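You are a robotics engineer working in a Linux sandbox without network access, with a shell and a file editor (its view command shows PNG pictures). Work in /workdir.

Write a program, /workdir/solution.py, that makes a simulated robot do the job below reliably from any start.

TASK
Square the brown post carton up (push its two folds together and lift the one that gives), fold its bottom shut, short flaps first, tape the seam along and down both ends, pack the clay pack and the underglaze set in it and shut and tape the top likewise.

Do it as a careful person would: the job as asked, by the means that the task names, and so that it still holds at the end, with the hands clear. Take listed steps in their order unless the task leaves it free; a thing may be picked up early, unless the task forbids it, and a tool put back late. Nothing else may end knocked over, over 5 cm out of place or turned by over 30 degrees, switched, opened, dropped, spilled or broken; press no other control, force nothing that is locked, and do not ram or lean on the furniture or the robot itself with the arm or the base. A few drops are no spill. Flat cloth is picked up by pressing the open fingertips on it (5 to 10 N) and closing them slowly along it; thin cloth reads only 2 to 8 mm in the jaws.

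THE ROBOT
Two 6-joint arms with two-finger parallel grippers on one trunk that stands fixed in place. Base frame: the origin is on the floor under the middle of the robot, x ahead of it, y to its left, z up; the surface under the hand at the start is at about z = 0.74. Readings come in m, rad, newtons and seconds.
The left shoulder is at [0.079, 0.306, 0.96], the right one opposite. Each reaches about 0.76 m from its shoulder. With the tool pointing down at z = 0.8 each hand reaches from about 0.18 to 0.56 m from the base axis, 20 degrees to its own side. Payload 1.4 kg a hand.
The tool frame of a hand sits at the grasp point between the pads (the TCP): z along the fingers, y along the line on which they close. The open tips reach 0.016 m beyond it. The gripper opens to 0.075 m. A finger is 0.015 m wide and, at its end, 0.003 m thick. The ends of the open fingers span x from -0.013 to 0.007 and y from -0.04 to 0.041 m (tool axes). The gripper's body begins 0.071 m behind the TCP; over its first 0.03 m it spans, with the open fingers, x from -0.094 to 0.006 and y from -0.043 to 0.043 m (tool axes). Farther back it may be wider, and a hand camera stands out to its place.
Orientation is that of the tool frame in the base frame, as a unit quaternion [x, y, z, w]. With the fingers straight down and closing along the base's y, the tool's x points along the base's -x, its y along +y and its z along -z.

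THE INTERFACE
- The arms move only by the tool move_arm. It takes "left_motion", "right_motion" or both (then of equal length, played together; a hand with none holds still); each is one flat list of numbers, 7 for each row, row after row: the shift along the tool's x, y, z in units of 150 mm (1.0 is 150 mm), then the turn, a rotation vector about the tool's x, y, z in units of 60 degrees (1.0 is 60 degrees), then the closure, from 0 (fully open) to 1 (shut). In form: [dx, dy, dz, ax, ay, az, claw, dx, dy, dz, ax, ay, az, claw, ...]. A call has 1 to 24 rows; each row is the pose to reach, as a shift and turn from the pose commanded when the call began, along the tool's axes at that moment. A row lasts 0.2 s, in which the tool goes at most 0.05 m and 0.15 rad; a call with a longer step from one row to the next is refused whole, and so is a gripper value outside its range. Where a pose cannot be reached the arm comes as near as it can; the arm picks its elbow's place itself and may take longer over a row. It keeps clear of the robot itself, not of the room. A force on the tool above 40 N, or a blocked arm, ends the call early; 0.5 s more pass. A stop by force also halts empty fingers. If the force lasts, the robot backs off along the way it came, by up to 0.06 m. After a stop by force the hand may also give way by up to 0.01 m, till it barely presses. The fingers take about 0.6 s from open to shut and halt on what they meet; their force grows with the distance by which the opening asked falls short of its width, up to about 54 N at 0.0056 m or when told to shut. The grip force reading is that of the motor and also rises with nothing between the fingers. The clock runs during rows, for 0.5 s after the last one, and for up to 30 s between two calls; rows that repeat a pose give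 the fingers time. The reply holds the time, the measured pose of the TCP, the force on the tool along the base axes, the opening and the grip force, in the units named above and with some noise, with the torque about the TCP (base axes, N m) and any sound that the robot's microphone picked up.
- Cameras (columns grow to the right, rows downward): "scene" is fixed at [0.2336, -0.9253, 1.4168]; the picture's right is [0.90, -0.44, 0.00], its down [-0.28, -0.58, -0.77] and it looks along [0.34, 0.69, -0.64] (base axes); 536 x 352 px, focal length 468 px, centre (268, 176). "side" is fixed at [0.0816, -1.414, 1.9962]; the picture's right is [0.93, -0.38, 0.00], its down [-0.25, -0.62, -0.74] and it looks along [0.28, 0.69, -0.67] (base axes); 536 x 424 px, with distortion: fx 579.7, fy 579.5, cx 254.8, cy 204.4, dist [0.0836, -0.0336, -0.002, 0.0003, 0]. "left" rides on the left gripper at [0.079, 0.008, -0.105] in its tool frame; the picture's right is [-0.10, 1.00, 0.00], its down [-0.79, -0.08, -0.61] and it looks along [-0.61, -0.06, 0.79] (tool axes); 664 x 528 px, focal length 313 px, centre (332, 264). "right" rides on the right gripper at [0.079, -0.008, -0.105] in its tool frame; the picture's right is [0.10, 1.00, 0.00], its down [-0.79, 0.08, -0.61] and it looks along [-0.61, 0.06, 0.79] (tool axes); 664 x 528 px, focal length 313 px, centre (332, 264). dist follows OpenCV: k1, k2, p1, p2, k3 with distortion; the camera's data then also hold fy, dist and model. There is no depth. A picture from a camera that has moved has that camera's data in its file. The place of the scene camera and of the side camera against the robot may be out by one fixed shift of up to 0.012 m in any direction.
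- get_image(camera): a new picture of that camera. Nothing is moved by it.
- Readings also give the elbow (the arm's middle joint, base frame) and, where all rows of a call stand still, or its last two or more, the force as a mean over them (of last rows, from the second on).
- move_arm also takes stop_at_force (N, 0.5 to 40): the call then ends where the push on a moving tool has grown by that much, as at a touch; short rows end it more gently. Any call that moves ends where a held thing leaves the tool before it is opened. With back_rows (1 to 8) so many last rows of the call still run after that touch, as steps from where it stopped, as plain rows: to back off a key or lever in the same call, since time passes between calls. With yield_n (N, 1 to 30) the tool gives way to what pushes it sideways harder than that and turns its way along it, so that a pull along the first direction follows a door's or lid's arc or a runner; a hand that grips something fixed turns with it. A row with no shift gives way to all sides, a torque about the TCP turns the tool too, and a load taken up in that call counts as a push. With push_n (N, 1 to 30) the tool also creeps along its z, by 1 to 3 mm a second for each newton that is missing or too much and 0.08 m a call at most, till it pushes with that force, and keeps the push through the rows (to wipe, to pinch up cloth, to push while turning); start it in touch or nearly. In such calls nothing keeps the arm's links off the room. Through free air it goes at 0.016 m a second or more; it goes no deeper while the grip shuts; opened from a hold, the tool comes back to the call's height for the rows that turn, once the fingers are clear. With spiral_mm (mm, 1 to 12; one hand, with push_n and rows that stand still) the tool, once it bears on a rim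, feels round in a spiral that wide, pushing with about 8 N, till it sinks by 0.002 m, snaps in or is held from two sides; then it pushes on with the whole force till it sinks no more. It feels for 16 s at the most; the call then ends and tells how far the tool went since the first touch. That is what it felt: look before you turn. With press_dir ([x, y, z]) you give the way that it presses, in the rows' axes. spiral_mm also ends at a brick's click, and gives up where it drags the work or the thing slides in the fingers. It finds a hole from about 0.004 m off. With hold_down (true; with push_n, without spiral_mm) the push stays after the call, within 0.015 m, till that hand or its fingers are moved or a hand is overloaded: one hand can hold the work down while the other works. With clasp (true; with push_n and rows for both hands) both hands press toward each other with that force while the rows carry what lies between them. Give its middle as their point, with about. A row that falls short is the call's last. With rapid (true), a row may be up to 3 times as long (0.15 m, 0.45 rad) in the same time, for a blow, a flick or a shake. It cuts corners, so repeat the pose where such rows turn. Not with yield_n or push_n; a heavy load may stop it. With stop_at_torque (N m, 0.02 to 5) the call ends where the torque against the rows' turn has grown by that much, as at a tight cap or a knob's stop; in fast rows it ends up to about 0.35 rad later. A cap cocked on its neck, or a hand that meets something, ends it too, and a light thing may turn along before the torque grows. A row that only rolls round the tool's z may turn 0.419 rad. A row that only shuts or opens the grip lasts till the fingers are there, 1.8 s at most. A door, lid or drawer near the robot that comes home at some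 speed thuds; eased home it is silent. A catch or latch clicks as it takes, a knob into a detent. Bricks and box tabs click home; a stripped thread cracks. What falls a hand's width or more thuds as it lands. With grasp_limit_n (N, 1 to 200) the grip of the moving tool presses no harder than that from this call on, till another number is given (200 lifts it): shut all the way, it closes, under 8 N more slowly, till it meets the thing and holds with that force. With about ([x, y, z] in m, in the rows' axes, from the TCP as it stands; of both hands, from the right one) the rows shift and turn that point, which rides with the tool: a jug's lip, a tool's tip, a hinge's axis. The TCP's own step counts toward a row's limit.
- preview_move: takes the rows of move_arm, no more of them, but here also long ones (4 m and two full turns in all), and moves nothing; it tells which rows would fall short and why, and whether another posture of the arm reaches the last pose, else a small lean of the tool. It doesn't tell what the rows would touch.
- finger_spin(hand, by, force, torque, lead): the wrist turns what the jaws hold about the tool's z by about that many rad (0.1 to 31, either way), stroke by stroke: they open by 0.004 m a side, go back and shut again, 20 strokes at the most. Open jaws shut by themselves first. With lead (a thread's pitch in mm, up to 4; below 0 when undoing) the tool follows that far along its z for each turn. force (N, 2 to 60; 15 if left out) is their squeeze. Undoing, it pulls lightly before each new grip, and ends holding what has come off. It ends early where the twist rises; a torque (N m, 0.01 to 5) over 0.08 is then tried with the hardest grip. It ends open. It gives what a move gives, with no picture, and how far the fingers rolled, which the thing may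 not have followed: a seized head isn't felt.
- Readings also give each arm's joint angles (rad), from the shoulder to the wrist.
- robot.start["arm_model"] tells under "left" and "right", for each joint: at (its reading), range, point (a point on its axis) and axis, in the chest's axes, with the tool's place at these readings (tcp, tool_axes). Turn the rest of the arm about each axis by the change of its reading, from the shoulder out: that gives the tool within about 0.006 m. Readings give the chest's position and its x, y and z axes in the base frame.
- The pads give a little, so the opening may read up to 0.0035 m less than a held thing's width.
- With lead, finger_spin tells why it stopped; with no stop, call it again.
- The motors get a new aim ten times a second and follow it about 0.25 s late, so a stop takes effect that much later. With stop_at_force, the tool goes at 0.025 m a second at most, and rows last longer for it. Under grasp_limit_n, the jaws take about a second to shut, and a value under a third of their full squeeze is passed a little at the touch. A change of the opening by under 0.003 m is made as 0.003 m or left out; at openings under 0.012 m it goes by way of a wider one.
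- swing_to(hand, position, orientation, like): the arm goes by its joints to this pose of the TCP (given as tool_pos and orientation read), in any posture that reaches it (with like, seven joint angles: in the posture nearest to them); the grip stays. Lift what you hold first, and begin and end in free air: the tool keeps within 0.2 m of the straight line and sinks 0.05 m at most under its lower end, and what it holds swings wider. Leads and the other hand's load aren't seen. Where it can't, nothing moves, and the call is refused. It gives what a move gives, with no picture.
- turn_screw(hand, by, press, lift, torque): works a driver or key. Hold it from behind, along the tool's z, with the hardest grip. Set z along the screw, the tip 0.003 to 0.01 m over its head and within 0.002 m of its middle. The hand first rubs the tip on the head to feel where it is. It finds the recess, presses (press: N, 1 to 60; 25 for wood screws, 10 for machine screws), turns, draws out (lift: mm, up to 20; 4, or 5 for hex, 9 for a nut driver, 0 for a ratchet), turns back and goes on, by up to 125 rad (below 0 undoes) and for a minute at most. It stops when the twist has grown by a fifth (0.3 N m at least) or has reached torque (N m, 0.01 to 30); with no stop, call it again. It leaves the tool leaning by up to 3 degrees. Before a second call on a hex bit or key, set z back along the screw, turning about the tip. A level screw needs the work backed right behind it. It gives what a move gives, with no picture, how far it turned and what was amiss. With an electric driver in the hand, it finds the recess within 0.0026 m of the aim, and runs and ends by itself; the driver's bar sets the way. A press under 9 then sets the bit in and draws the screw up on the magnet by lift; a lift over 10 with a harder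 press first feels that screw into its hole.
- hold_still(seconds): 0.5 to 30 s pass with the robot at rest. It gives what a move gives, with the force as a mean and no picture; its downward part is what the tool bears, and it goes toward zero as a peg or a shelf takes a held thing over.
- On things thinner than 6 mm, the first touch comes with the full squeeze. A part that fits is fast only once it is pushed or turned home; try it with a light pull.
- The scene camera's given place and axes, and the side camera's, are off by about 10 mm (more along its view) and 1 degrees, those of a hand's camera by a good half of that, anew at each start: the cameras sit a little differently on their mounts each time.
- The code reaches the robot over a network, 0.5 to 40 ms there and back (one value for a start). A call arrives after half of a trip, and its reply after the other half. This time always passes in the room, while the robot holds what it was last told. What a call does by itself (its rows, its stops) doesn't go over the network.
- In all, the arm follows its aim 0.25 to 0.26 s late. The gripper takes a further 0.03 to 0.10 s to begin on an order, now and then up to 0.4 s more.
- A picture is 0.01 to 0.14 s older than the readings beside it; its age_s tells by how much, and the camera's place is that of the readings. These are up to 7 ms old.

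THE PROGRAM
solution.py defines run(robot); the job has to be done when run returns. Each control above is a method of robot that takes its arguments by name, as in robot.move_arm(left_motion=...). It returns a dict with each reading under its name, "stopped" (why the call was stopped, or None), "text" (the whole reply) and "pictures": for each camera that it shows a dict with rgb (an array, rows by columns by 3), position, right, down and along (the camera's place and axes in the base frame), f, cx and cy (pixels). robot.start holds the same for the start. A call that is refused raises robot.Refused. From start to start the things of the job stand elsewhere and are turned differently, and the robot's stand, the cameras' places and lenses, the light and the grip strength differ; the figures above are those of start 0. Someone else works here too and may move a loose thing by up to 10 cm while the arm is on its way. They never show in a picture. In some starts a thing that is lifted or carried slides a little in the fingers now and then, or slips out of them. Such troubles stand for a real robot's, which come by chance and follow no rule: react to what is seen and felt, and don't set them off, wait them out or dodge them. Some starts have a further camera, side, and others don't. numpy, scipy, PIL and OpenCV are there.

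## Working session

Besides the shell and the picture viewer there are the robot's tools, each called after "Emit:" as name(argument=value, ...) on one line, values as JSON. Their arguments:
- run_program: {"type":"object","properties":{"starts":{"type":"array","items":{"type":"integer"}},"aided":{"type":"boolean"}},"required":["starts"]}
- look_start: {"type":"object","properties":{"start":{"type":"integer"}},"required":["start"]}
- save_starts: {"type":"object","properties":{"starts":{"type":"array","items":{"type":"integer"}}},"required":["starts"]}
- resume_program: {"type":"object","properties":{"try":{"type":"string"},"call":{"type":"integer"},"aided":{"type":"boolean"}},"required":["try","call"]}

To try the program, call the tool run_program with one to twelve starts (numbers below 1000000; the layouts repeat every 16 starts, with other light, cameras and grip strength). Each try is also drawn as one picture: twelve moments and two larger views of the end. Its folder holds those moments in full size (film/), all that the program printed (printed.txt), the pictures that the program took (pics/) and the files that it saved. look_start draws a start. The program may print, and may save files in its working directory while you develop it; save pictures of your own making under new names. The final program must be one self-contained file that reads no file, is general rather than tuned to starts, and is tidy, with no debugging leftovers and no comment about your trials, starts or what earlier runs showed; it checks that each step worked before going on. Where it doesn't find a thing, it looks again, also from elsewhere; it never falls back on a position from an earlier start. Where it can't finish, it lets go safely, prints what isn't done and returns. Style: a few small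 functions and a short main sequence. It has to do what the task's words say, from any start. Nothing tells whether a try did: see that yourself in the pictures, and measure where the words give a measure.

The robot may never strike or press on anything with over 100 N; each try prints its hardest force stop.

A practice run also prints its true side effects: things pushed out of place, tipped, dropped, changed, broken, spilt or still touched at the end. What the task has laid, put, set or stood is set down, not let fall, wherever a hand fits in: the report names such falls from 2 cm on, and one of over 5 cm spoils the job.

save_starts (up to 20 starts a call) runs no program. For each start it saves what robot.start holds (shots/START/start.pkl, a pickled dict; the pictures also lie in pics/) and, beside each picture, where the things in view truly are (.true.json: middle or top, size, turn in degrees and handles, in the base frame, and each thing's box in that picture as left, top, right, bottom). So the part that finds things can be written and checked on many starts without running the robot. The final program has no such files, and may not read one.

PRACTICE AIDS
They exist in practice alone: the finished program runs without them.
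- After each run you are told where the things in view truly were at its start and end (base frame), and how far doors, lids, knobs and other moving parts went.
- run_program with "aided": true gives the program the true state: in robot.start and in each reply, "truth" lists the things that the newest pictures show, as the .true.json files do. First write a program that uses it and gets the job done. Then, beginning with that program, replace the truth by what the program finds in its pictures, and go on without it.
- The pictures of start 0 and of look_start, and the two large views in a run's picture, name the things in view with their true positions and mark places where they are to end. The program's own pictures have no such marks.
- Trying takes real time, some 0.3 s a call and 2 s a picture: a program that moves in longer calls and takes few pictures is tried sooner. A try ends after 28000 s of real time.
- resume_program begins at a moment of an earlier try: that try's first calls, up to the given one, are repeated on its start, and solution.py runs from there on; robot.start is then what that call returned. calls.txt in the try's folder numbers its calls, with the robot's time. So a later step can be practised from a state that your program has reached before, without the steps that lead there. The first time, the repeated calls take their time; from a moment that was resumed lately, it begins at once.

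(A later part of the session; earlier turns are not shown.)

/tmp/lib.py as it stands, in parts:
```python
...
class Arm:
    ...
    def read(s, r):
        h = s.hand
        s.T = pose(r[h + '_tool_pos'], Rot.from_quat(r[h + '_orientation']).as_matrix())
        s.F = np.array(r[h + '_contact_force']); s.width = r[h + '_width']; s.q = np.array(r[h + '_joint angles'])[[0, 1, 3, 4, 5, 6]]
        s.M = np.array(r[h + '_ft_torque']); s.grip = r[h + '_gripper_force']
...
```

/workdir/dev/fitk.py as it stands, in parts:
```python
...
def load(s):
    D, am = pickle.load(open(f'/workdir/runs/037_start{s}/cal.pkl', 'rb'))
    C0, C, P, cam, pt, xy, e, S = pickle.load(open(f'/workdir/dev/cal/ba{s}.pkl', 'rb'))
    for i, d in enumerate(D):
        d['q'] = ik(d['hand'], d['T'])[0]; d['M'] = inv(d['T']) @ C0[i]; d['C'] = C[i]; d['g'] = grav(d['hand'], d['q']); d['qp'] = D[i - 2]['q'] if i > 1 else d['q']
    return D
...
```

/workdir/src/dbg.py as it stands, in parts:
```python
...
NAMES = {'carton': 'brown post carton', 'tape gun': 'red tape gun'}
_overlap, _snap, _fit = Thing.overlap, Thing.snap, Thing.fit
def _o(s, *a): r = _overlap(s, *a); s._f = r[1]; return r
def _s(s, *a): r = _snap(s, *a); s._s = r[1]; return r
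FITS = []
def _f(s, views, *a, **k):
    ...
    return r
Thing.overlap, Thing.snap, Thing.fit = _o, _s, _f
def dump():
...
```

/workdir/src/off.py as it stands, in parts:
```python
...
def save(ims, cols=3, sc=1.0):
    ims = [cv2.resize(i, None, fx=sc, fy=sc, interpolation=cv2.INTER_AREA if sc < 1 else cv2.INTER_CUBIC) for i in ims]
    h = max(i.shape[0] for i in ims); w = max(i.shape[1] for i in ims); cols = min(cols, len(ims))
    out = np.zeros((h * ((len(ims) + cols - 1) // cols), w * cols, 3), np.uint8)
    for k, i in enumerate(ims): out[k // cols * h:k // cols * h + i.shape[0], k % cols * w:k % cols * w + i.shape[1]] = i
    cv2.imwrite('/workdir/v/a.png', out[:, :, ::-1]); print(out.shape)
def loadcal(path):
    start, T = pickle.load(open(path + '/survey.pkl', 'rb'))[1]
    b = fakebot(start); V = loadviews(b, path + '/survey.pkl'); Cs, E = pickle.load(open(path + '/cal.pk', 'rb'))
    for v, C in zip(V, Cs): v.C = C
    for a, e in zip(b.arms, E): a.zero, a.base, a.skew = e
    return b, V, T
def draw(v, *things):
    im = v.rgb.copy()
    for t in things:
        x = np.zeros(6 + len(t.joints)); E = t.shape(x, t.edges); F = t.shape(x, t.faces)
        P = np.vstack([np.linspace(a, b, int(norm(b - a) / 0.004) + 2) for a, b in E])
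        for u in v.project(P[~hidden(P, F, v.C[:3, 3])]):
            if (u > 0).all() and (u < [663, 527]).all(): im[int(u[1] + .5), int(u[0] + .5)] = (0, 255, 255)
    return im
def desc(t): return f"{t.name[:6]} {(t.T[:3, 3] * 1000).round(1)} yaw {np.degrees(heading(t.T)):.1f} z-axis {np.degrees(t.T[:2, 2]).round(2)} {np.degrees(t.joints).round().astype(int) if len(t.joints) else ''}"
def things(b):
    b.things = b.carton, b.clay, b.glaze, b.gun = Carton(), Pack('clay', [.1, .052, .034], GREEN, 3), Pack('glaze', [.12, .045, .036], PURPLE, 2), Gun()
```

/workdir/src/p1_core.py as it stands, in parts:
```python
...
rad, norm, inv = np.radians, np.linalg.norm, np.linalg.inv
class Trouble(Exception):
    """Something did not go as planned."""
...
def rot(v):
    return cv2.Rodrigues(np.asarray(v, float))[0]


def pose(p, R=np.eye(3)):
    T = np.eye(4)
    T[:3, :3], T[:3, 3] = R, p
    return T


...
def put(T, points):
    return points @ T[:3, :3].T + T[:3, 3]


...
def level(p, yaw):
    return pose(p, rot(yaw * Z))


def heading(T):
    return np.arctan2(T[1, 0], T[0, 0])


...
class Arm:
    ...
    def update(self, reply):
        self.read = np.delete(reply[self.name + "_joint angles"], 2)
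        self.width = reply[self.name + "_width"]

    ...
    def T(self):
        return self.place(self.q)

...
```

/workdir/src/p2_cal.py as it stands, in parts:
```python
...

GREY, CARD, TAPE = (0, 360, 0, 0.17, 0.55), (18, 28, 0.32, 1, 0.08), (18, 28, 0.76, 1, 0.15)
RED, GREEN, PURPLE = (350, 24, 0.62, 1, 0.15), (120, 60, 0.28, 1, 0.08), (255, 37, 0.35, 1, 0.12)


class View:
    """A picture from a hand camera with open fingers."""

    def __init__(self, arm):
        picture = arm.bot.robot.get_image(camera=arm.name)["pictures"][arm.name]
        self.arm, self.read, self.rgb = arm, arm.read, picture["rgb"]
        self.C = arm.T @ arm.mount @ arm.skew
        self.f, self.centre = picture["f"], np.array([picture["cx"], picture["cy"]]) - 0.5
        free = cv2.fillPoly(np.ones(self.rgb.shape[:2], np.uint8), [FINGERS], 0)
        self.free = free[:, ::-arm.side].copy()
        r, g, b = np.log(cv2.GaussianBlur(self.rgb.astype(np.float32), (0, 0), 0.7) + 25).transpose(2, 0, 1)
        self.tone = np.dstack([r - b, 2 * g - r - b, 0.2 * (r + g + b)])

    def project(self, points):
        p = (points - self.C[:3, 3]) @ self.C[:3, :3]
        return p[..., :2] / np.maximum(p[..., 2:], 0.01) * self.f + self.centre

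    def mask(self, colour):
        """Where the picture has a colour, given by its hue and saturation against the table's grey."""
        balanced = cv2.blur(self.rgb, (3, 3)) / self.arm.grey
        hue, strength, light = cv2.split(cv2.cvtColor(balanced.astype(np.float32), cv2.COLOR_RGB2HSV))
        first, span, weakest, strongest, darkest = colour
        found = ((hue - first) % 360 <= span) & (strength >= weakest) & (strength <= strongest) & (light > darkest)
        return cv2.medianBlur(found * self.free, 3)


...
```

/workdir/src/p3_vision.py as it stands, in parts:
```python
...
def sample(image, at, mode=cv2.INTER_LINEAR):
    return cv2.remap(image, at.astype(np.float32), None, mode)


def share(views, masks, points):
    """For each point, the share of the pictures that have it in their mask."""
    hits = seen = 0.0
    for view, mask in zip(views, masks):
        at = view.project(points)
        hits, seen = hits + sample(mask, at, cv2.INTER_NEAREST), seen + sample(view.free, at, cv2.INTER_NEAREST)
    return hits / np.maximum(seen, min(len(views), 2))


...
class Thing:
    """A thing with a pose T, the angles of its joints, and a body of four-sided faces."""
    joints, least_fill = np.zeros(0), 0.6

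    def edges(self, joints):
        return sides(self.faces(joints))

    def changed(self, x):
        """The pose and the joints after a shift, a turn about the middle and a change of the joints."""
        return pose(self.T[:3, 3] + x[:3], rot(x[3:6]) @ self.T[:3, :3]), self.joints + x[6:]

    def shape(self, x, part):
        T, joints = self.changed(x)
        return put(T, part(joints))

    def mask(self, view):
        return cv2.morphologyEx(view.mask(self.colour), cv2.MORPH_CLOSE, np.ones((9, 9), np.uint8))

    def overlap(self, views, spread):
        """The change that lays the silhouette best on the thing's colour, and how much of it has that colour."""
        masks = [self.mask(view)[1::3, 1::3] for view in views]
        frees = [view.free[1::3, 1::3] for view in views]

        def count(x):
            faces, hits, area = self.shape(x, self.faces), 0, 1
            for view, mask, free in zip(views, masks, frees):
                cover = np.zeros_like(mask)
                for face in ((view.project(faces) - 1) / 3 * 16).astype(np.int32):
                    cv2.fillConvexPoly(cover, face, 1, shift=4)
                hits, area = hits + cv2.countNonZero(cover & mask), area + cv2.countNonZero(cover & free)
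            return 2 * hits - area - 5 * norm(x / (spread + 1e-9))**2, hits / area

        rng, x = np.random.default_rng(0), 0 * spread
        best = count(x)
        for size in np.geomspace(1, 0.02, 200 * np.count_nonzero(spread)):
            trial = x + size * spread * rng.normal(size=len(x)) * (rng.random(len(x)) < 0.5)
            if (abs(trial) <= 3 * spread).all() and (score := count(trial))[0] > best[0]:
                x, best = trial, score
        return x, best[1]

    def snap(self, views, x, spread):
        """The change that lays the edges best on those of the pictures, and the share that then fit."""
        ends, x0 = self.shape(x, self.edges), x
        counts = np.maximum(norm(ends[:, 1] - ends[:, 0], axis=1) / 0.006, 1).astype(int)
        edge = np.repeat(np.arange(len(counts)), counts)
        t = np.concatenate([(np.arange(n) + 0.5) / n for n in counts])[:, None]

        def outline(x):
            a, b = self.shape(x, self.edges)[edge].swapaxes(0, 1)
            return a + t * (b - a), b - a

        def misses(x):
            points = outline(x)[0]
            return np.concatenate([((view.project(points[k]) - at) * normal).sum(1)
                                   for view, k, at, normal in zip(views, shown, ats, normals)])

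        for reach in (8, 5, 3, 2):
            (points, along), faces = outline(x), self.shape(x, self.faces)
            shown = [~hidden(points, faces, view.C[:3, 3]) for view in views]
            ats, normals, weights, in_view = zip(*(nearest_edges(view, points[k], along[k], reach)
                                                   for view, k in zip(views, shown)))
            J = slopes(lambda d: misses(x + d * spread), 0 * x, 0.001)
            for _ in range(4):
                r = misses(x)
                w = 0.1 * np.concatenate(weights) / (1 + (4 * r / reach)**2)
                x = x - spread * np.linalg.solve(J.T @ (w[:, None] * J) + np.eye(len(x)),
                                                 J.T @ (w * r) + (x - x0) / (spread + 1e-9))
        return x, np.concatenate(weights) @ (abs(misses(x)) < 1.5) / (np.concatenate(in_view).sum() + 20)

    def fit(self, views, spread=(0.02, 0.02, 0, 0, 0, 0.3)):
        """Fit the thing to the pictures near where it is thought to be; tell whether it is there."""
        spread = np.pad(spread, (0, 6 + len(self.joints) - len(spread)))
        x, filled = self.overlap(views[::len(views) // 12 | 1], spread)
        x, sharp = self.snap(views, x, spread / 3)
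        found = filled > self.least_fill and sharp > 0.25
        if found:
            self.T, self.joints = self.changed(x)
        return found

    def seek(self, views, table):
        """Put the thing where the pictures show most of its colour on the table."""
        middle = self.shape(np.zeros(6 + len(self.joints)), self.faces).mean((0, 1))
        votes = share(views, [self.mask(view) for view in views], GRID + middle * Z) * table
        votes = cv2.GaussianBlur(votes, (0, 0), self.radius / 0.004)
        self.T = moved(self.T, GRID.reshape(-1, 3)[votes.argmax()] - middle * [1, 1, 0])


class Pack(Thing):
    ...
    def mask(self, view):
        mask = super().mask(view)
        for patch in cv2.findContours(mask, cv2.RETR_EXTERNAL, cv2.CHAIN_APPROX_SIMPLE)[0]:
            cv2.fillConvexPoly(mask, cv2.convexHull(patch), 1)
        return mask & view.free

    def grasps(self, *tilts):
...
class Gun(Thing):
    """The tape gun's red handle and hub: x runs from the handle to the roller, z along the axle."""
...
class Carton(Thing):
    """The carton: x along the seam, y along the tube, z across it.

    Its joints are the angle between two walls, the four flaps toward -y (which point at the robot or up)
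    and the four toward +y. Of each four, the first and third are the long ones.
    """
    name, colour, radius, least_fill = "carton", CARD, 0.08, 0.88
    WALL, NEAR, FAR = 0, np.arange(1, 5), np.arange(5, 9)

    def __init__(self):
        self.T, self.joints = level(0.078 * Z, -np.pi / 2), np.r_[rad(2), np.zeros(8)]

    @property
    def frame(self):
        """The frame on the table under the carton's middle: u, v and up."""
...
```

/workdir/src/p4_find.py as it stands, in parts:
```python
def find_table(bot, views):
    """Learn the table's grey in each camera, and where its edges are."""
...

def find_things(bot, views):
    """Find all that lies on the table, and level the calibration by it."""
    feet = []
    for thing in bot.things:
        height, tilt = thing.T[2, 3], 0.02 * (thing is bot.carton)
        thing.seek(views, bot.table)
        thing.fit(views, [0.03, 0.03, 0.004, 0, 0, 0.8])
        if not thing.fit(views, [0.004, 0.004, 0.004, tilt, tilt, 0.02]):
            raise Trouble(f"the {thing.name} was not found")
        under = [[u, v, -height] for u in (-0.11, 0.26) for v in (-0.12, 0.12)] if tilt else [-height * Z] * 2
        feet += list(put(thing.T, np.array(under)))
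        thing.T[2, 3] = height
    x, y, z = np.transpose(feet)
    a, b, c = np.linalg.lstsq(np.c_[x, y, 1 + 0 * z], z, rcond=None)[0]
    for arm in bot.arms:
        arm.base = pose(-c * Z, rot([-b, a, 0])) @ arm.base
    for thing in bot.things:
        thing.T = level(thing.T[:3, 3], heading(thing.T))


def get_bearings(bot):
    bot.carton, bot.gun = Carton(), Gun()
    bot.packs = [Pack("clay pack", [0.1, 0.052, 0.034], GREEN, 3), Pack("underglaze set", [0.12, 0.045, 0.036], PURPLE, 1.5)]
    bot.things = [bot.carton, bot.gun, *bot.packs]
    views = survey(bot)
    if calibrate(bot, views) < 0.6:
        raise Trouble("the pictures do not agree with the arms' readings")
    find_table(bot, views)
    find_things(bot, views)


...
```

Emit:
run_program(starts=[8,0], aided=true)

```text
start 8: the program crashed; ended at 113 s after 73 calls; force stops 0; side effects: none; picture: runs/040_start8/film.png
truly, at the start (base frame, m): clay pack middle [0.524, 0.088, 0.757], turned -119.0 degrees; brown post carton inside top [0.439, -0.174, 0.818], turned -101.0 degrees; underglaze set middle [0.494, -0.014, 0.758], turned 177.0 degrees; brown post carton back bottom flap middle [0.367, -0.313, 0.751], turned to 0.0 degrees (shut 90.0, open 0.0); brown post carton front bottom flap middle [0.396, -0.166, 0.742], turned to 0.0 degrees (shut 90.0, open 0.0); brown post carton left bottom flap middle [0.406, -0.132, 0.748], turned to 0.0 degrees (shut 90.0, open 0.0); brown post carton right bottom flap middle [0.364, -0.348, 0.744], turned to -0.0 degrees (shut 90.0, open 0.0); brown post carton back wall middle [0.454, -0.33, 0.751], turned to 178.0 degrees (shut 90.0, open 0.0); brown post carton left wall middle [0.489, -0.149, 0.748], turned to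 2.0 degrees (shut 90.0, open 0.0); brown post carton right wall middle [0.447, -0.365, 0.744], turned to 2.0 degrees (shut 90.0, open 0.0); brown post carton back top flap middle [0.541, -0.347, 0.751], turned to 0.0 degrees (shut 90.0, open 0.0); brown post carton front top flap middle [0.57, -0.2, 0.742], turned to 0.0 degrees (shut 90.0, open 0.0); brown post carton left top flap middle [0.573, -0.165, 0.748], turned to 0.0 degrees (shut 90.0, open 0.0); brown post carton right top flap middle [0.53, -0.381, 0.744], turned to -0.0 degrees (shut 90.0, open 0.0)
truly, at the end (base frame, m): clay pack middle [0.363, 0.253, 0.757], turned -179.0 degrees; brown post carton inside top [0.439, -0.174, 0.818], turned -101.0 degrees; underglaze set middle [0.494, -0.014, 0.758], turned 177.0 degrees; brown post carton left bottom flap middle [0.406, -0.132, 0.748], turned to 0.0 degrees (shut 90.0, open 0.0); brown post carton front bottom flap middle [0.396, -0.166, 0.742], turned to 0.0 degrees (shut 90.0, open 0.0); brown post carton back bottom flap middle [0.367, -0.313, 0.751], turned to 0.0 degrees (shut 90.0, open 0.0); brown post carton right bottom flap middle [0.364, -0.348, 0.744], turned to -0.0 degrees (shut 90.0, open 0.0); brown post carton left wall middle [0.489, -0.149, 0.748], turned to 2.0 degrees (shut 90.0, open 0.0)
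truly, parts that move: brown post carton back bottom flap turns from 90 (shut) to 0 (open) degrees: 0 at the start, 0 to 0 on the way, 0 at the end; brown post carton front bottom flap turns from 90 (shut) to 0 (open) degrees: 0 at the start, 0 to 0 on the way, 0 at the end; brown post carton left bottom flap turns from 90 (shut) to 0 (open) degrees: 0 at the start, 0 to 0 on the way, 0 at the end; brown post carton right bottom flap turns from 90 (shut) to 0 (open) degrees: -0 at the start, -0 to -0 on the way, -0 at the end; brown post carton back wall turns from 90 (shut) to 0 (open) degrees: 178 at the start, 178 to 178 on the way, 178 at the end; brown post carton left wall turns from 90 (shut) to 0 (open) degrees: 2 at the start, 2 to 2 on the way, 2 at the end; brown post carton right wall turns from 90 (shut) to 0 (open) degrees: 2 at the start, 2 to 2 on the way, 2 at the end; brown post carton back top flap turns from 90 (shut) to 0 (open) degrees: 0 at the start, 0 to 0 on the way, 0 at the end
CK get_bearings 36 t 38
lag before [ 0.31  0.63 -0.29 -0.21  0.62  0.13]
lag after [ 0.    0.01  0.    0.    0.   -0.  ]
lag before [ 0.02  0.29 -0.06 -0.21  0.33  0.02]
lag after [ 0.06  0.11 -0.   -0.01  0.04  0.  ]
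CK test_regain 38 t 70
fit 42 clay p 1 f0.94 s0.68 [522  80  17] y61 err [-2 -8  0] y -119.0 
fit 67 clay p 0 f0.54 s0.82 [370 246  17] y0 err [ 7 -7  0] y -179.0 
fit 67 clay p 0 f0.53 s0.81 [342 256  17] y0 err [-21   3   0] y -179.0 
fit 70 clay p 0 f0.47 s0.75 [342 256  17] y0 err [-21   3   0] y -179.0 
fit 70 clay p 0 f0.46 s0.74 [334 224  17] y0 err [-29 -29   0] y -179.0 
fit 73 clay p 0 f0.50 s0.83 [334 224  17] y0 err [-29 -29   0] y -179.0 
fit 73 clay p 0 f0.50 s0.83 [334 232  17] y0 err [-29 -21   0] y -179.0 
Traceback (most recent call last):
  File "solution.py", line 974, in run
    steps(b, get_bearings, test_regain, make_room, opened)
    ~~~~~^^^^^^^^^^^^^^^^^^^^^^^^^^^^^^^^^^^^^^^^^^^^^^^^^
  File "solution.py", line 964, in steps
    f(b); ck(b, f.__name__)
    ~^^^
  File "solution.py", line 836, in make_room
    until(bot, lambda: parked(bot, pack), lambda: park(bot, pack), lambda: look(bot, pack),
    ~~~~~^^^^^^^^^^^^^^^^^^^^^^^^^^^^^^^^^^^^^^^^^^^^^^^^^^^^^^^^^^^^^^^^^^^^^^^^^^^^^^^^^^
  File "solution.py", line 791, in until
    check()
    ~~~~~^^
  File "solution.py", line 836, in <lambda>
    until(bot, lambda: parked(bot, pack), lambda: park(bot, pack), lambda: look(bot, pack),
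                                                                           ~~~~^^^^^^^^^^^
  File "solution.py", line 670, in look
    raise Trouble(f"the {thing.name} was not found")
<run_path>.Trouble: the clay pack was not found

start 0: the program crashed; ended at 40 s after 36 calls; force stops 0; side effects: none; picture: runs/040_start0/film.png
truly, at the start (base frame, m): brown post carton middle [0.484, -0.213, 0.742], turned -57.0 degrees; clay pack middle [0.518, 0.013, 0.757], turned 63.0 degrees; brown post carton inside top [0.446, -0.237, 0.818], turned -57.0 degrees; underglaze set middle [0.677, -0.013, 0.758], turned 25.0 degrees; brown post carton left bottom flap middle [0.394, -0.23, 0.748], turned to 0.0 degrees (shut 90.0, open 0.0); brown post carton front bottom flap middle [0.409, -0.261, 0.742], turned to 0.0 degrees (shut 90.0, open 0.0); brown post carton left wall middle [0.465, -0.183, 0.748], turned to 2.0 degrees (shut 90.0, open 0.0); brown post carton back bottom flap middle [0.491, -0.387, 0.751], turned to 0.0 degrees (shut 90.0, open 0.0); brown post carton right bottom flap middle [0.514, -0.414, 0.744], turned to -0.0 degrees (shut 90.0, open 0.0); brown post carton back wall middle [0.566, -0.339, 0.751], turned to 178.0 degrees (shut 90.0, open 0.0); brown post carton left top flap middle [0.536, -0.137, 0.748], turned to 0.0 degrees (shut 90.0, open 0.0); brown post carton front top flap middle [0.558, -0.164, 0.742], turned to 0.0 degrees (shut 90.0, open 0.0); brown post carton back top flap middle [0.64, -0.29, 0.751], turned to 0.0 degrees (shut 90.0, open 0.0); red tape gun middle [0.53, -0.615, 0.769], turned 9.0 degrees
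truly, at the end (base frame, m): brown post carton middle [0.484, -0.213, 0.742], turned -57.0 degrees; clay pack middle [0.518, 0.013, 0.757], turned 63.0 degrees; brown post carton inside top [0.446, -0.237, 0.818], turned -57.0 degrees; underglaze set middle [0.677, -0.013, 0.758], turned 25.0 degrees; brown post carton left bottom flap middle [0.394, -0.23, 0.748], turned to 0.0 degrees (shut 90.0, open 0.0); brown post carton left wall middle [0.465, -0.183, 0.748], turned to 2.0 degrees (shut 90.0, open 0.0); brown post carton front bottom flap middle [0.409, -0.261, 0.742], turned to 0.0 degrees (shut 90.0, open 0.0); brown post carton left top flap middle [0.536, -0.137, 0.748], turned to 0.0 degrees (shut 90.0, open 0.0); brown post carton front top flap middle [0.558, -0.164, 0.742], turned to 0.0 degrees (shut 90.0, open 0.0); brown post carton back bottom flap middle [0.491, -0.387, 0.751], turned to 0.0 degrees (shut 90.0, open 0.0)
truly, parts that move: brown post carton left bottom flap turns from 90 (shut) to 0 (open) degrees: 0 at the start, 0 to 0 on the way, 0 at the end; brown post carton front bottom flap turns from 90 (shut) to 0 (open) degrees: 0 at the start, 0 to 0 on the way, 0 at the end; brown post carton left wall turns from 90 (shut) to 0 (open) degrees: 2 at the start, 2 to 2 on the way, 2 at the end; brown post carton back bottom flap turns from 90 (shut) to 0 (open) degrees: 0 at the start, 0 to 0 on the way, 0 at the end; brown post carton right bottom flap turns from 90 (shut) to 0 (open) degrees: -0 at the start, -0 to -0 on the way, -0 at the end; brown post carton back wall turns from 90 (shut) to 0 (open) degrees: 178 at the start, 178 to 178 on the way, 178 at the end; brown post carton left top flap turns from 90 (shut) to 0 (open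) degrees: 0 at the start, 0 to 0 on the way, 0 at the end; brown post carton front top flap turns from 90 (shut) to 0 (open) degrees: 0 at the start, 0 to 0 on the way, 0 at the end
fit 36 underg 0 f0.53 s0.48 [658 -24  18] y0 err [-19 -11   0] y 25.0 
fit 36 underg 0 f0.33 s0.26 [658 -24  18] y0 err [-19 -11   0] y 25.0 
Traceback (most recent call last):
  File "solution.py", line 974, in run
    steps(b, get_bearings, test_regain, make_room, opened)
    ~~~~~^^^^^^^^^^^^^^^^^^^^^^^^^^^^^^^^^^^^^^^^^^^^^^^^^
  File "solution.py", line 964, in steps
    f(b); ck(b, f.__name__)
    ~^^^
  File "solution.py", line 646, in get_bearings
    find_things(bot, views)
    ~~~~~~~~~~~^^^^^^^^^^^^
  File "solution.py", line 626, in find_things
    raise Trouble(f"the {thing.name} was not found")
<run_path>.Trouble: the underglaze set was not found
```

```bash
cd /workdir/src; cat >> off.py <<'E'
class OV(View):
    def __init__(s, d, n):
        s.__dict__.update(d); s.n = n; s.rgb = cv2.imdecode(d['png'], 1); s.free = cv2.imdecode(d['free'], 0); s.arm = type('A', (), dict(grey=d['grey'], name=d['hand'], side=1 if d['hand'] == 'right' else -1))
        r, g, b = np.log(cv2.GaussianBlur(s.rgb.astype(np.float32), (0, 0), 0.7) + 25).transpose(2, 0, 1); s.tone = np.dstack([r - b, 2 * g - r - b, 0.2 * (r + g + b)])
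def run_dir(r): return sorted(glob.glob('/workdir/runs/%s*' % ('' if r == 'last' else r)))[-1]
def loadfits(r):
    V, F = pickle.load(open(run_dir(r) + '/views.pkl', 'rb')); return {n: OV(d, n) for n, d in V.items()}, F
def make(name, state):
    t = Carton() if name == 'carton' else Gun() if name == 'tape gun' else Pack(name, [.1, .052, .034], GREEN, 3) if 'clay' in name else Pack(name, [.12, .045, .036], PURPLE, 1.5)
    t.T, t.joints = state[0].copy(), state[1].copy(); return t
def tint(v, t):
    im = draw(v, t); m = t.mask(v); e = (m > 0) & (cv2.erode(m, np.ones((3, 3))) == 0); im[e] = (255, 255, 0); return im
def crop(v, t, im, n=330):
    c = v.project(t.T[:3, 3]); x, y = np.clip(c - n // 2, 0, [664 - n, 528 - n]).astype(int); return im[y:y + n, x:x + n]
E
cat > o_f.py <<'E'
from off import *
V,F=loadfits('040_start8'); f=F[-2]; t=make(f[0],F[-6][2]); ims=[crop(V[n],t,tint(V[n],t),200) for n in f[1]]
V,F=loadfits('040_start0'); f=F[-2]; t=make(f[0],f[2]); ims+=[crop(V[n],t,tint(V[n],t),200) for n in f[1][::3]]
save(ims,7)
E
python3 o_f.py
```

```text
(400, 1400, 3)
```

View /workdir/v/a.png

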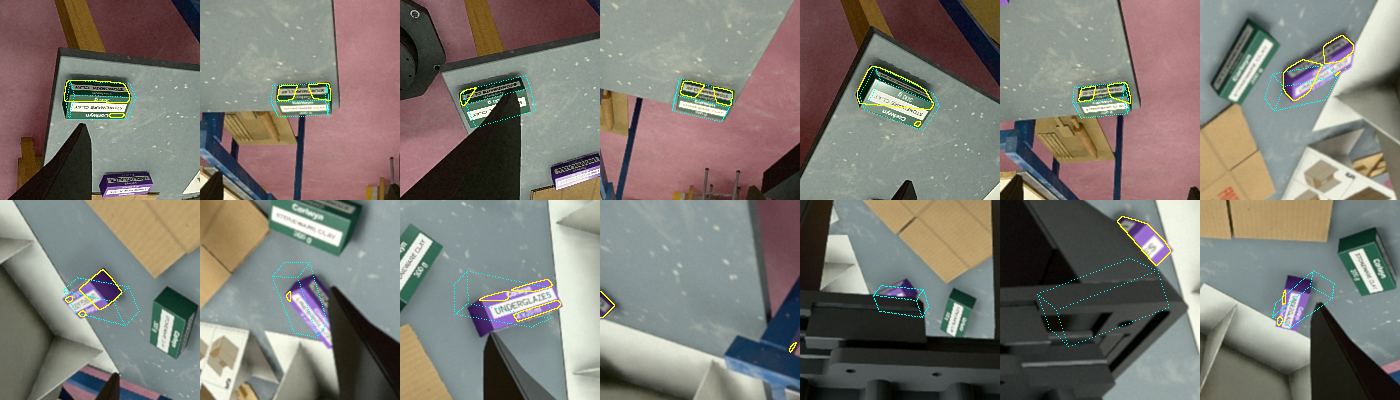

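```bash
cd /workdir/src; cat > o_f.py <<'E'
from off import *
def hist(vs,t):
    H=0;ims=[]
    for v in vs:
        m=np.zeros((528,664),np.uint8)
        for f in v.project(t.shape(np.zeros(6),t.faces)).astype(np.int32): cv2.fillConvexPoly(m,f,1)
        hsv=cv2.cvtColor((cv2.blur(v.rgb,(3,3))/v.arm.grey).astype(np.float32),cv2.COLOR_RGB2HSV)[(m&v.free)>0]
        H=H+np.histogram2d(hsv[:,1],hsv[:,0],bins=(150,360),range=((0,1),(0,360)))[0]
    im=np.dstack([np.clip(np.log(H+1)*65,0,255).astype(np.uint8)]*3); im[:,::20,0]=120; im[::15,:,2]=140; return im
ims=[]
V,F=loadfits('040_start8'); t=make(F[-1][0],F[-6][2]); t.T[:2,3]=.361,.245; ims+=[hist([V[n] for n in F[-1][1][k::2]],t) for k in (0,1)]
V,F=loadfits('040_start0'); t=make(F[-1][0],F[-1][2]); t.T=level([.685,-.012,.014],rad(25)); ims+=[hist([V[n] for n in F[-1][1] if V[n].hand==h],t) for h in ('left','right')]
print([(V[n].hand,V[n].grey) for n in list(V)[:2]],[(V[n].hand,V[n].grey) for n in list(V)[-2:]], len(V))
save(ims,2,1.5)
E
python3 o_f.py
```

```text
[('left', array([148., 161., 159.])), ('right', array([135., 150., 150.]))] [('left', array([148., 161., 159.])), ('right', array([135., 150., 150.]))] 24
(450, 1080, 3)
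```

View /workdir/v/a.png

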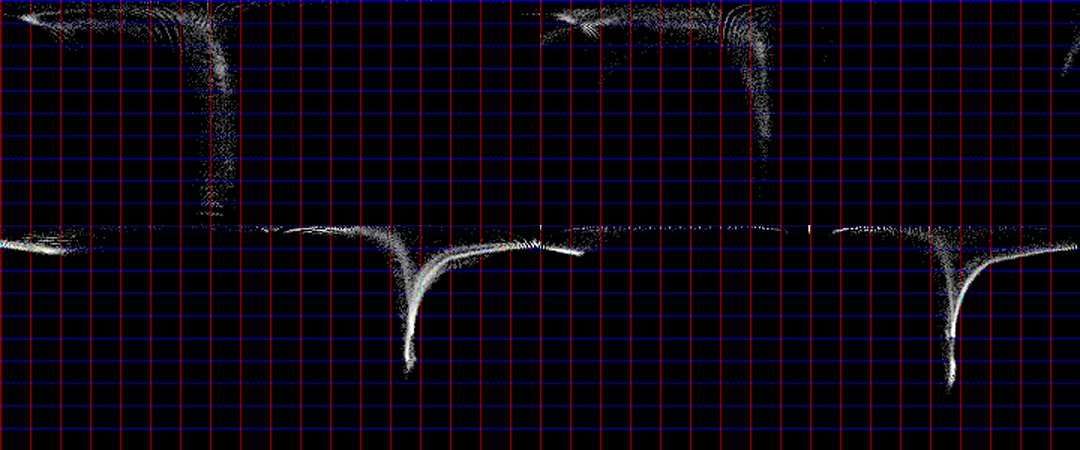

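```bash
cd /workdir/src; python3 - <<'E'
s=open('p2_cal.py').read()
s=s.replace("(120, 60, 0.28, 1, 0.08), (255, 37, 0.35, 1, 0.12)","(118, 60, 0.14, 1, 0.08), (255, 48, 0.18, 1, 0.1)")
open('p2_cal.py','w').write(s)
s=open('p3_vision.py').read()
s=s.replace('''        mask = super().mask(view)
        for patch in cv2.findContours(mask, cv2.RETR_EXTERNAL, cv2.CHAIN_APPROX_SIMPLE)[0]:
''','''        mask = cv2.morphologyEx(view.mask(self.colour), cv2.MORPH_OPEN, np.ones((3, 3)))
        mask = cv2.morphologyEx(mask, cv2.MORPH_CLOSE, np.ones((19, 19)))
        for patch in cv2.findContours(mask, cv2.RETR_EXTERNAL, cv2.CHAIN_APPROX_SIMPLE)[0]:
''')
s=s.replace("np.ones((9, 9), np.uint8)","np.ones((9, 9))")
open('p3_vision.py','w').write(s)
E
cat >> off.py <<'E'
_ov, _sn = Thing.overlap, Thing.snap
def _o(s, *a): r = _ov(s, *a); s._f = r[1]; return r
def _s(s, *a): r = _sn(s, *a); s._s = r[1]; return r
Thing.overlap, Thing.snap = _o, _s
def refit(V, f, spread=None):
    t = make(f[0], f[2]); r = t.fit([V[n] for n in f[1]], *([spread] if spread is not None else f[4])); print(f[1][-1], int(r), f'f{t._f:.2f} s{t._s:.2f}', desc(t)); return t
E
cat > o_f.py <<'E'
from off import *
V,F=loadfits('040_start8'); f=F[-2]; t=refit(V,F[-6]); refit(V,f); ims=[crop(V[n],t,tint(V[n],t),200) for n in f[1]]
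V,F=loadfits('040_start0'); f=F[-2]; t=refit(V,f); ims+=[crop(V[n],t,tint(V[n],t),200) for n in f[1][::3]]
save(ims,7)
E
python3 o_f.py
```

```text
67 1 f0.77 s0.81 clay p [362.5 246.3  17. ] yaw 0.1 z-axis [0. 0.] 
73 1 f0.75 s0.84 clay p [363.4 245.5  17. ] yaw 0.3 z-axis [0. 0.] 
36 1 f0.79 s0.47 underg [694.6  -9.2   5.6] yaw 33.7 z-axis [0. 0.] 
(400, 1400, 3)
```

View /workdir/v/a.png

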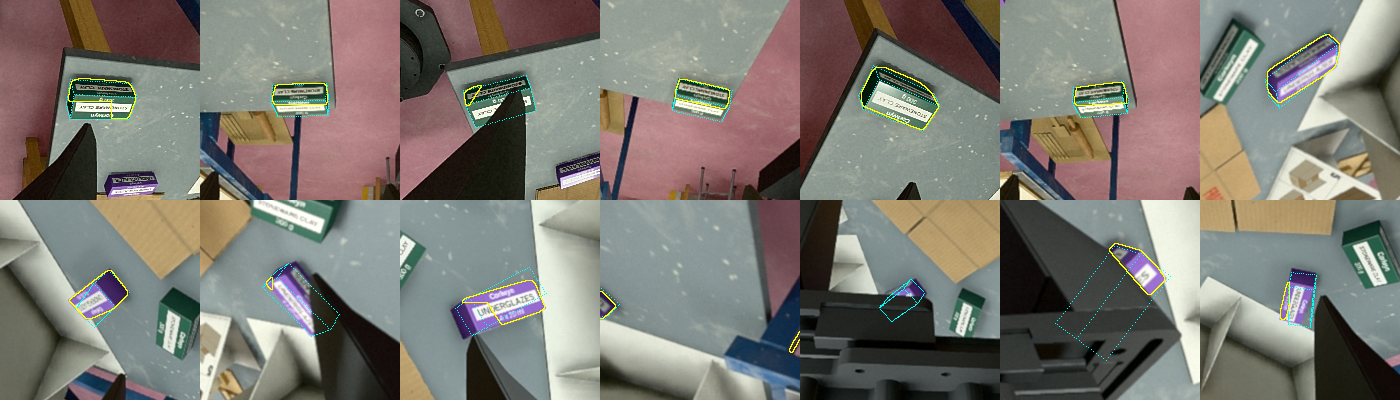

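```bash
cd /workdir/src; python3 - <<'E'
s=open('p2_cal.py').read()
s=s.replace("cv2.medianBlur(found * self.free, 3)","cv2.medianBlur(found.astype(np.uint8), 3)")
open('p2_cal.py','w').write(s)
s=open('p3_vision.py').read()
s=s.replace("        return mask & view.free\n","        return mask\n")
s=s.replace("masks = [self.mask(view)[1::3, 1::3] for view in views]","masks = [(self.mask(view) & view.free)[1::3, 1::3] for view in views]")
s=s.replace("sample(mask, at, cv2.INTER_NEAREST)","sample(mask & view.free, at, cv2.INTER_NEAREST)")
open('p3_vision.py','w').write(s)
s=open('p4_find.py').read()
a=s.index("def find_things"); b=s.index("def get_bearings")
s=s[:a]+'''def level_by(bot, views, things):
    """Tilt and lift the calibration so that these things lie on the table."""
    feet = []
    for thing in things:
        thing.seek(views, bot.table)
        if not thing.fit(views, [0.03, 0.03, 0, 0, 0, 0.8]):
            raise Trouble(f"the {thing.name} was not found")
        height, tilt = thing.T[2, 3], 0.02 * (thing is bot.carton)
        spread = np.r_[0.005, 0.005, 0.005, tilt, tilt, 0.03, 0 * thing.joints]
        T = thing.changed(thing.snap(views, thing.snap(views, 0 * spread, spread)[0], spread)[0])[0]
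        under = [[u, v, -height] for u in (-0.11, 0.26) for v in (-0.12, 0.12)] if tilt else [-height * Z] * 2
        feet += list(put(T, np.array(under)))
        thing.T = level([*T[:2, 3], height], heading(T))
    x, y, z = np.transpose(feet)
    a, b, c = np.linalg.lstsq(np.c_[x, y, 1 + 0 * z], z, rcond=None)[0]
    upright = pose(-c * Z, rot([-b, a, 0]))
    for arm in bot.arms:
        arm.base = upright @ arm.base
    for view in views:
        view.C = upright @ view.C
    if DEV: print(np.degrees([a, b]), c, put(upright, np.array(feet))[:, 2] * 1000)


'''+s[b:]
s=s.replace("    find_things(bot, views)\n","    level_by(bot, views, [bot.carton])\n    level_by(bot, views, bot.things)\n")
open('p4_find.py','w').write(s)
s=open('off.py').read()
s=s.replace("b.things = b.carton, b.clay, b.glaze, b.gun = Carton(), Pack('clay', [.1, .052, .034], GREEN, 3), Pack('glaze', [.12, .045, .036], PURPLE, 2), Gun()","b.things = b.carton, b.gun, *b.packs = Carton(), Gun(), Pack('clay', [.1, .052, .034], GREEN, 3), Pack('glaze', [.12, .045, .036], PURPLE, 2)")
open('off.py','w').write(s+"DEV = True\n")
E
echo "DEV = False" >> dbg.py
cat > o_v.py <<'E'
from off import *
for p in sys.argv[1:]:
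    b,V,T=loadcal(p); things(b); t0=time.time()
    find_table(b,V); print(b.front,b.left_edge); level_by(b,V,[b.carton]); level_by(b,V,b.things); print(time.time()-t0)
    for t,k in zip(b.things,('brown post carton','red tape gun','clay pack','underglaze set')): print(desc(t),'  err',((t.T[:3,3]+.74*Z-T[k]['centre'])*1000).round(),T[k]['yaw'], round(t._f,2), round(t._s,2))
E
python3 o_v.py ../runs/039_start8 ../runs/039_start0 ../runs/039_start13
```

```text
0.29400000000000015 0.29600000000000104
[-0.9146  0.687 ] 0.005896851868235713 [-0.0003  0.0003  0.0001  0.0007]
[-0.0395 -0.3363] -0.0017821688445024799 [ 1.6886  1.5796 -0.4959 -0.6049  0.019   0.019  -1.2406 -1.2406  0.1379  0.1379]
7.390521049499512
carton [ 476.7 -190.6   78. ] yaw -101.6 z-axis [0. 0.] [2 0 0 0 0 0 0 0 0]   err [-6. -8. 76.] -101.0 0.97 0.6
tape g [ 475.4 -636.2   29. ] yaw 11.1 z-axis [0. 0.]    err [-6. -5.  0.] 10.0 0.82 0.85
clay [520.2  78.5  17. ] yaw 60.5 z-axis [0. 0.]    err [ -4. -10.   0.] -119.0 0.83 0.67
glaze [489.4 -21.2  18. ] yaw -3.3 z-axis [0. 0.]    err [-5. -7.  0.] 177.0 0.92 0.84
0.3580000000000002 0.264000000000001
[0.2772 0.2073] -0.007737622838745329 [0.0001 0.0001 0.0001 0.0001]
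[-0.2011  0.0971] 0.0011788002757023542 [ 0.8676  0.709   1.9354  1.7767 -1.4639 -1.4639 -0.6662 -0.6662 -0.5143 -0.5143]
7.205036878585815
carton [ 492.  -210.9   78. ] yaw -57.2 z-axis [0. 0.] [2 0 0 0 0 0 0 0 0]   err [ 8.  2. 76.] -57.0 0.97 0.36
tape g [ 543.6 -620.4   29. ] yaw 10.1 z-axis [0. 0.]    err [14. -5.  0.] 9.0 0.78 0.71
clay [525.3  18.1  17. ] yaw 62.8 z-axis [0. 0.]    err [7. 5. 0.] 63.0 0.9 0.8
glaze [686.9  -9.5  18. ] yaw 25.4 z-axis [0. 0.]    err [10.  3.  0.] 25.0 0.87 0.78
0.30200000000000016 0.3600000000000011
[-0.6165  0.1612] 0.0019182031280388888 [-0.      0.0001  0.      0.0001]Traceback (most recent call last):
  File "/workdir/src/o_v.py", line 4, in <module>
    find_table(b,V); print(b.front,b.left_edge); level_by(b,V,[b.carton]); level_by(b,V,b.things); print(time.time()-t0)
                                                                           ~~~~~~~~^^^^^^^^^^^^^^
  File "<string>", line 625, in level_by
off.Trouble: the clay was not found
```

```bash
cd /workdir/src; cat > o_v2.py <<'E'
from off import *
b,V,T=loadcal(sys.argv[1]); things(b); find_table(b,V); level_by(b,V,[b.carton]); t=b.packs[0]; t.seek(V,b.table); print(desc(t),T['clay pack'])
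x,f=t.overlap(V[::3],np.array([.03,.03,0,0,0,.8])); print(x,f); t.T=t.changed(x)[0]; print(t.snap(V,0*x,np.array([.01,.01,0,0,0,.2])))
save([crop(v,t,tint(v,t),200) for v in V[::3]+V[1::4]],7)
E
python3 o_v2.py ../runs/039_start13
```

```text
[-0.6165  0.1612] 0.0019182031280388888 [-0.      0.0001  0.      0.0001]
clay [414. 188.  17.] yaw 0.0 z-axis [0. 0.]  {'name': 'clay pack', 'centre': [0.42, 0.187, 0.757], 'size': [0.1, 0.052, 0.034], 'yaw': 137.0, 'tilt': 0, 'foot_top_z': [0.74, 0.774]}
[-0.001   0.0058  0.      0.      0.     -0.7392] 0.5416367552045944
(array([ 0.0021, -0.0055,  0.    ,  0.    ,  0.    , -0.0038]), np.float64(0.8080645828320501))
(400, 1400, 3)
```

View /workdir/v/a.png

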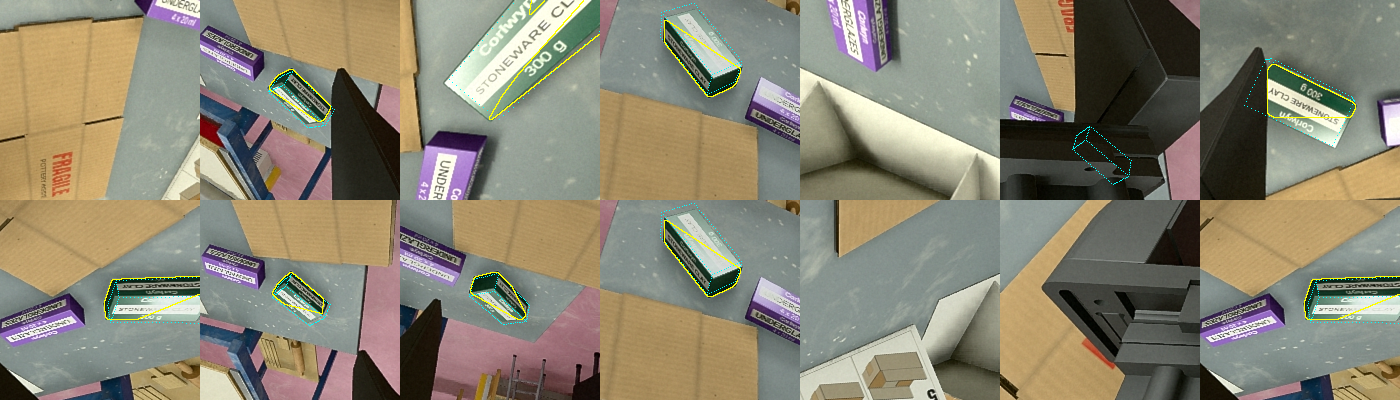

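```bash
cd /workdir/src; python3 - <<'E'
s=open('p2_cal.py').read()
a=s.index("GREY, CARD"); b=s.index("\n\n\nclass View")
s=s[:a]+'''GREY, WHITE = (0, 360, 0, 0.17, 0.55), (0, 360, 0, 0.2, 1.18)
CARD, TAPE, RED = (18, 28, 0.32, 1, 0.08), (18, 28, 0.76, 1, 0.15), (350, 24, 0.62, 1, 0.15)
GREEN, PURPLE = (118, 60, 0.14, 1, 0.08), (255, 48, 0.18, 1, 0.1)'''+s[b:]
open('p2_cal.py','w').write(s)
s=open('p3_vision.py').read()
a=s.index("    def overlap("); b=s.index("    def snap(")
s=s[:a]+'''    def cover(self, x, views, masks):
        """How many pixels of the silhouettes have the thing's colour, and how many there are."""
        faces, hits, area = self.shape(x, self.faces), 0, 1
        for view, (mask, free) in zip(views, masks):
            inside = np.zeros_like(mask)
            for face in ((view.project(faces) - 1) / 3 * 16).astype(np.int32):
                cv2.fillConvexPoly(inside, face, 1, shift=4)
            hits, area = hits + cv2.countNonZero(inside & mask), area + cv2.countNonZero(inside & free)
        return hits, area

    def overlap(self, views, masks, spread):
        """The change that lays the silhouettes best on the thing's colour."""
        def score(x):
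            hits, area = self.cover(x, views, masks)
            return hits - 0.6 * self.least_fill * area - 3 * norm(x / (spread + 1e-9))**2

        rng, x = np.random.default_rng(0), 0 * spread
        best = score(x)
        for size in np.geomspace(1, 0.02, 200 * np.count_nonzero(spread)):
            trial = x + size * spread * rng.normal(size=len(x)) * (rng.random(len(x)) < 0.5)
            if (better := score(trial)) > best:
                x, best = trial, better
        return x

'''+s[b:]
a=s.index("        x, filled = self.overlap("); b=s.index("    def seek(")
s=s[:a]+'''        few, fits = views[::len(views) // 12 | 1], []
        masks = [((self.mask(view) & view.free)[1::3, 1::3], view.free[1::3, 1::3]) for view in few]
        for start in 0 * spread, self.overlap(few, masks, spread):
            x, sharp = self.snap(views, start, spread / 3)
            fits.append((np.divide(*self.cover(x, few, masks)), sharp, x))
        self.filled, self.sharp, x = max(fits, key=lambda fit: fit[0] + fit[1])
        if self.filled < self.least_fill or self.sharp < self.least_sharp:
            return False
        self.T, self.joints = self.changed(x)
        return True

'''+s[b:]
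s=s.replace("joints, least_fill = np.zeros(0), 0.6","joints, least_fill, least_sharp = np.zeros(0), 0.4, 0.45")
s=s.replace('name, colour, radius, least_fill = "carton", CARD, 0.08, 0.88','name, colour, radius, least_fill, least_sharp = "carton", CARD, 0.08, 0.88, 0.25')
s=s.replace('''        mask = cv2.morphologyEx(mask, cv2.MORPH_CLOSE, np.ones((19, 19)))
''','''        label = view.mask(WHITE) & cv2.dilate(mask, np.ones((25, 25)))
        mask = cv2.morphologyEx(mask | label, cv2.MORPH_CLOSE, np.ones((19, 19)))
''')
open('p3_vision.py','w').write(s)
s=open('off.py').read()
a=s.index("_ov, _sn"); b=s.index("def refit")
s=(s[:a]+s[b:]).replace("t._f","t.filled").replace("t._s","t.sharp")
open('off.py','w').write(s)
s=open('dbg.py').read()
a=s.index("_overlap, _snap"); b=s.index("FITS = []")
s=(s[:a]+"_fit = Thing.fit\n"+s[b:]).replace("s._f:","s.filled:").replace("s._s:","s.sharp:").replace("Thing.overlap, Thing.snap, Thing.fit = _o, _s, _f","Thing.fit = _f")
open('dbg.py','w').write(s)
E
sed -i 's/t\._f/t.filled/; s/t\._s/t.sharp/' o_v.py; python3 o_v.py ../runs/039_start8 ../runs/039_start0 ../runs/039_start13 | grep -v "^\["
cat > o_f.py <<'E'
from off import *
for r in sys.argv[1:]:
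    V,F=loadfits(r)
    for f in F: refit(V,f)
E
python3 o_f.py 040_start8
```

```text
0.29400000000000015 0.29600000000000104
9.038807392120361
carton [ 476.7 -190.5   78. ] yaw -101.6 z-axis [0. 0.] [2 0 0 0 0 0 0 0 0]   err [-6. -8. 76.] -101.0 0.96 0.6
tape g [ 475.3 -636.2   29. ] yaw 11.1 z-axis [0. 0.]    err [-6. -5.  0.] 10.0 0.81 0.82
clay [520.2  78.5  17. ] yaw 60.5 z-axis [0. 0.]    err [ -4. -10.   0.] -119.0 0.88 0.64
glaze [489.5 -21.2  18. ] yaw -3.3 z-axis [0. 0.]    err [-5. -7.  0.] 177.0 0.93 0.75
0.3580000000000002 0.264000000000001
8.665902376174927
carton [ 491.9 -211.    78. ] yaw -57.2 z-axis [0. 0.] [2 0 0 0 0 0 0 0 0]   err [ 8.  2. 76.] -57.0 0.96 0.36
tape g [ 543.7 -620.5   29. ] yaw 10.1 z-axis [0. 0.]    err [14. -5.  0.] 9.0 0.75 0.57
clay [525.3  18.1  17. ] yaw 62.9 z-axis [0. 0.]    err [7. 5. 0.] 63.0 0.9 0.8
glaze [691.2  -8.7  18. ] yaw 24.7 z-axis [0. 0.]    err [14.  4.  0.] 25.0 0.93 0.49
0.30200000000000016 0.3600000000000011
8.195102214813232
carton [392.2 -10.6  78. ] yaw -84.7 z-axis [0. 0.] [2 0 0 0 0 0 0 0 0]   err [-3.  1. 76.] -85.0 0.97 0.57
tape g [ 503.  -522.9   29. ] yaw 25.6 z-axis [0. 0.]    err [0. 4. 0.] 24.0 0.76 0.81
clay [415.8 188.7  17. ] yaw -42.8 z-axis [0. 0.]    err [-4.  2.  0.] 137.0 0.76 0.81
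glaze [550.3 134.4  18. ] yaw -9.8 z-axis [0. 0.]    err [-4.  2.  0.] -10.0 0.92 0.8
42 1 f0.96 s0.65 clay p [521.8  79.   17. ] yaw 61.0 z-axis [0. 0.] 
67 1 f0.85 s0.79 clay p [363.1 246.2  17. ] yaw 0.3 z-axis [0. 0.] 
67 1 f0.84 s0.81 clay p [362.7 246.2  17. ] yaw -0.0 z-axis [0. 0.] 
70 1 f0.84 s0.74 clay p [363.9 245.8  17. ] yaw 0.4 z-axis [0. 0.] 
70 1 f0.84 s0.74 clay p [363.9 245.8  17. ] yaw 0.9 z-axis [0. 0.] 
73 1 f0.85 s0.83 clay p [363.5 245.6  17. ] yaw 0.6 z-axis [0. 0.] 
73 1 f0.84 s0.84 clay p [363.5 245.6  17. ] yaw 0.5 z-axis [0. 0.] 
```

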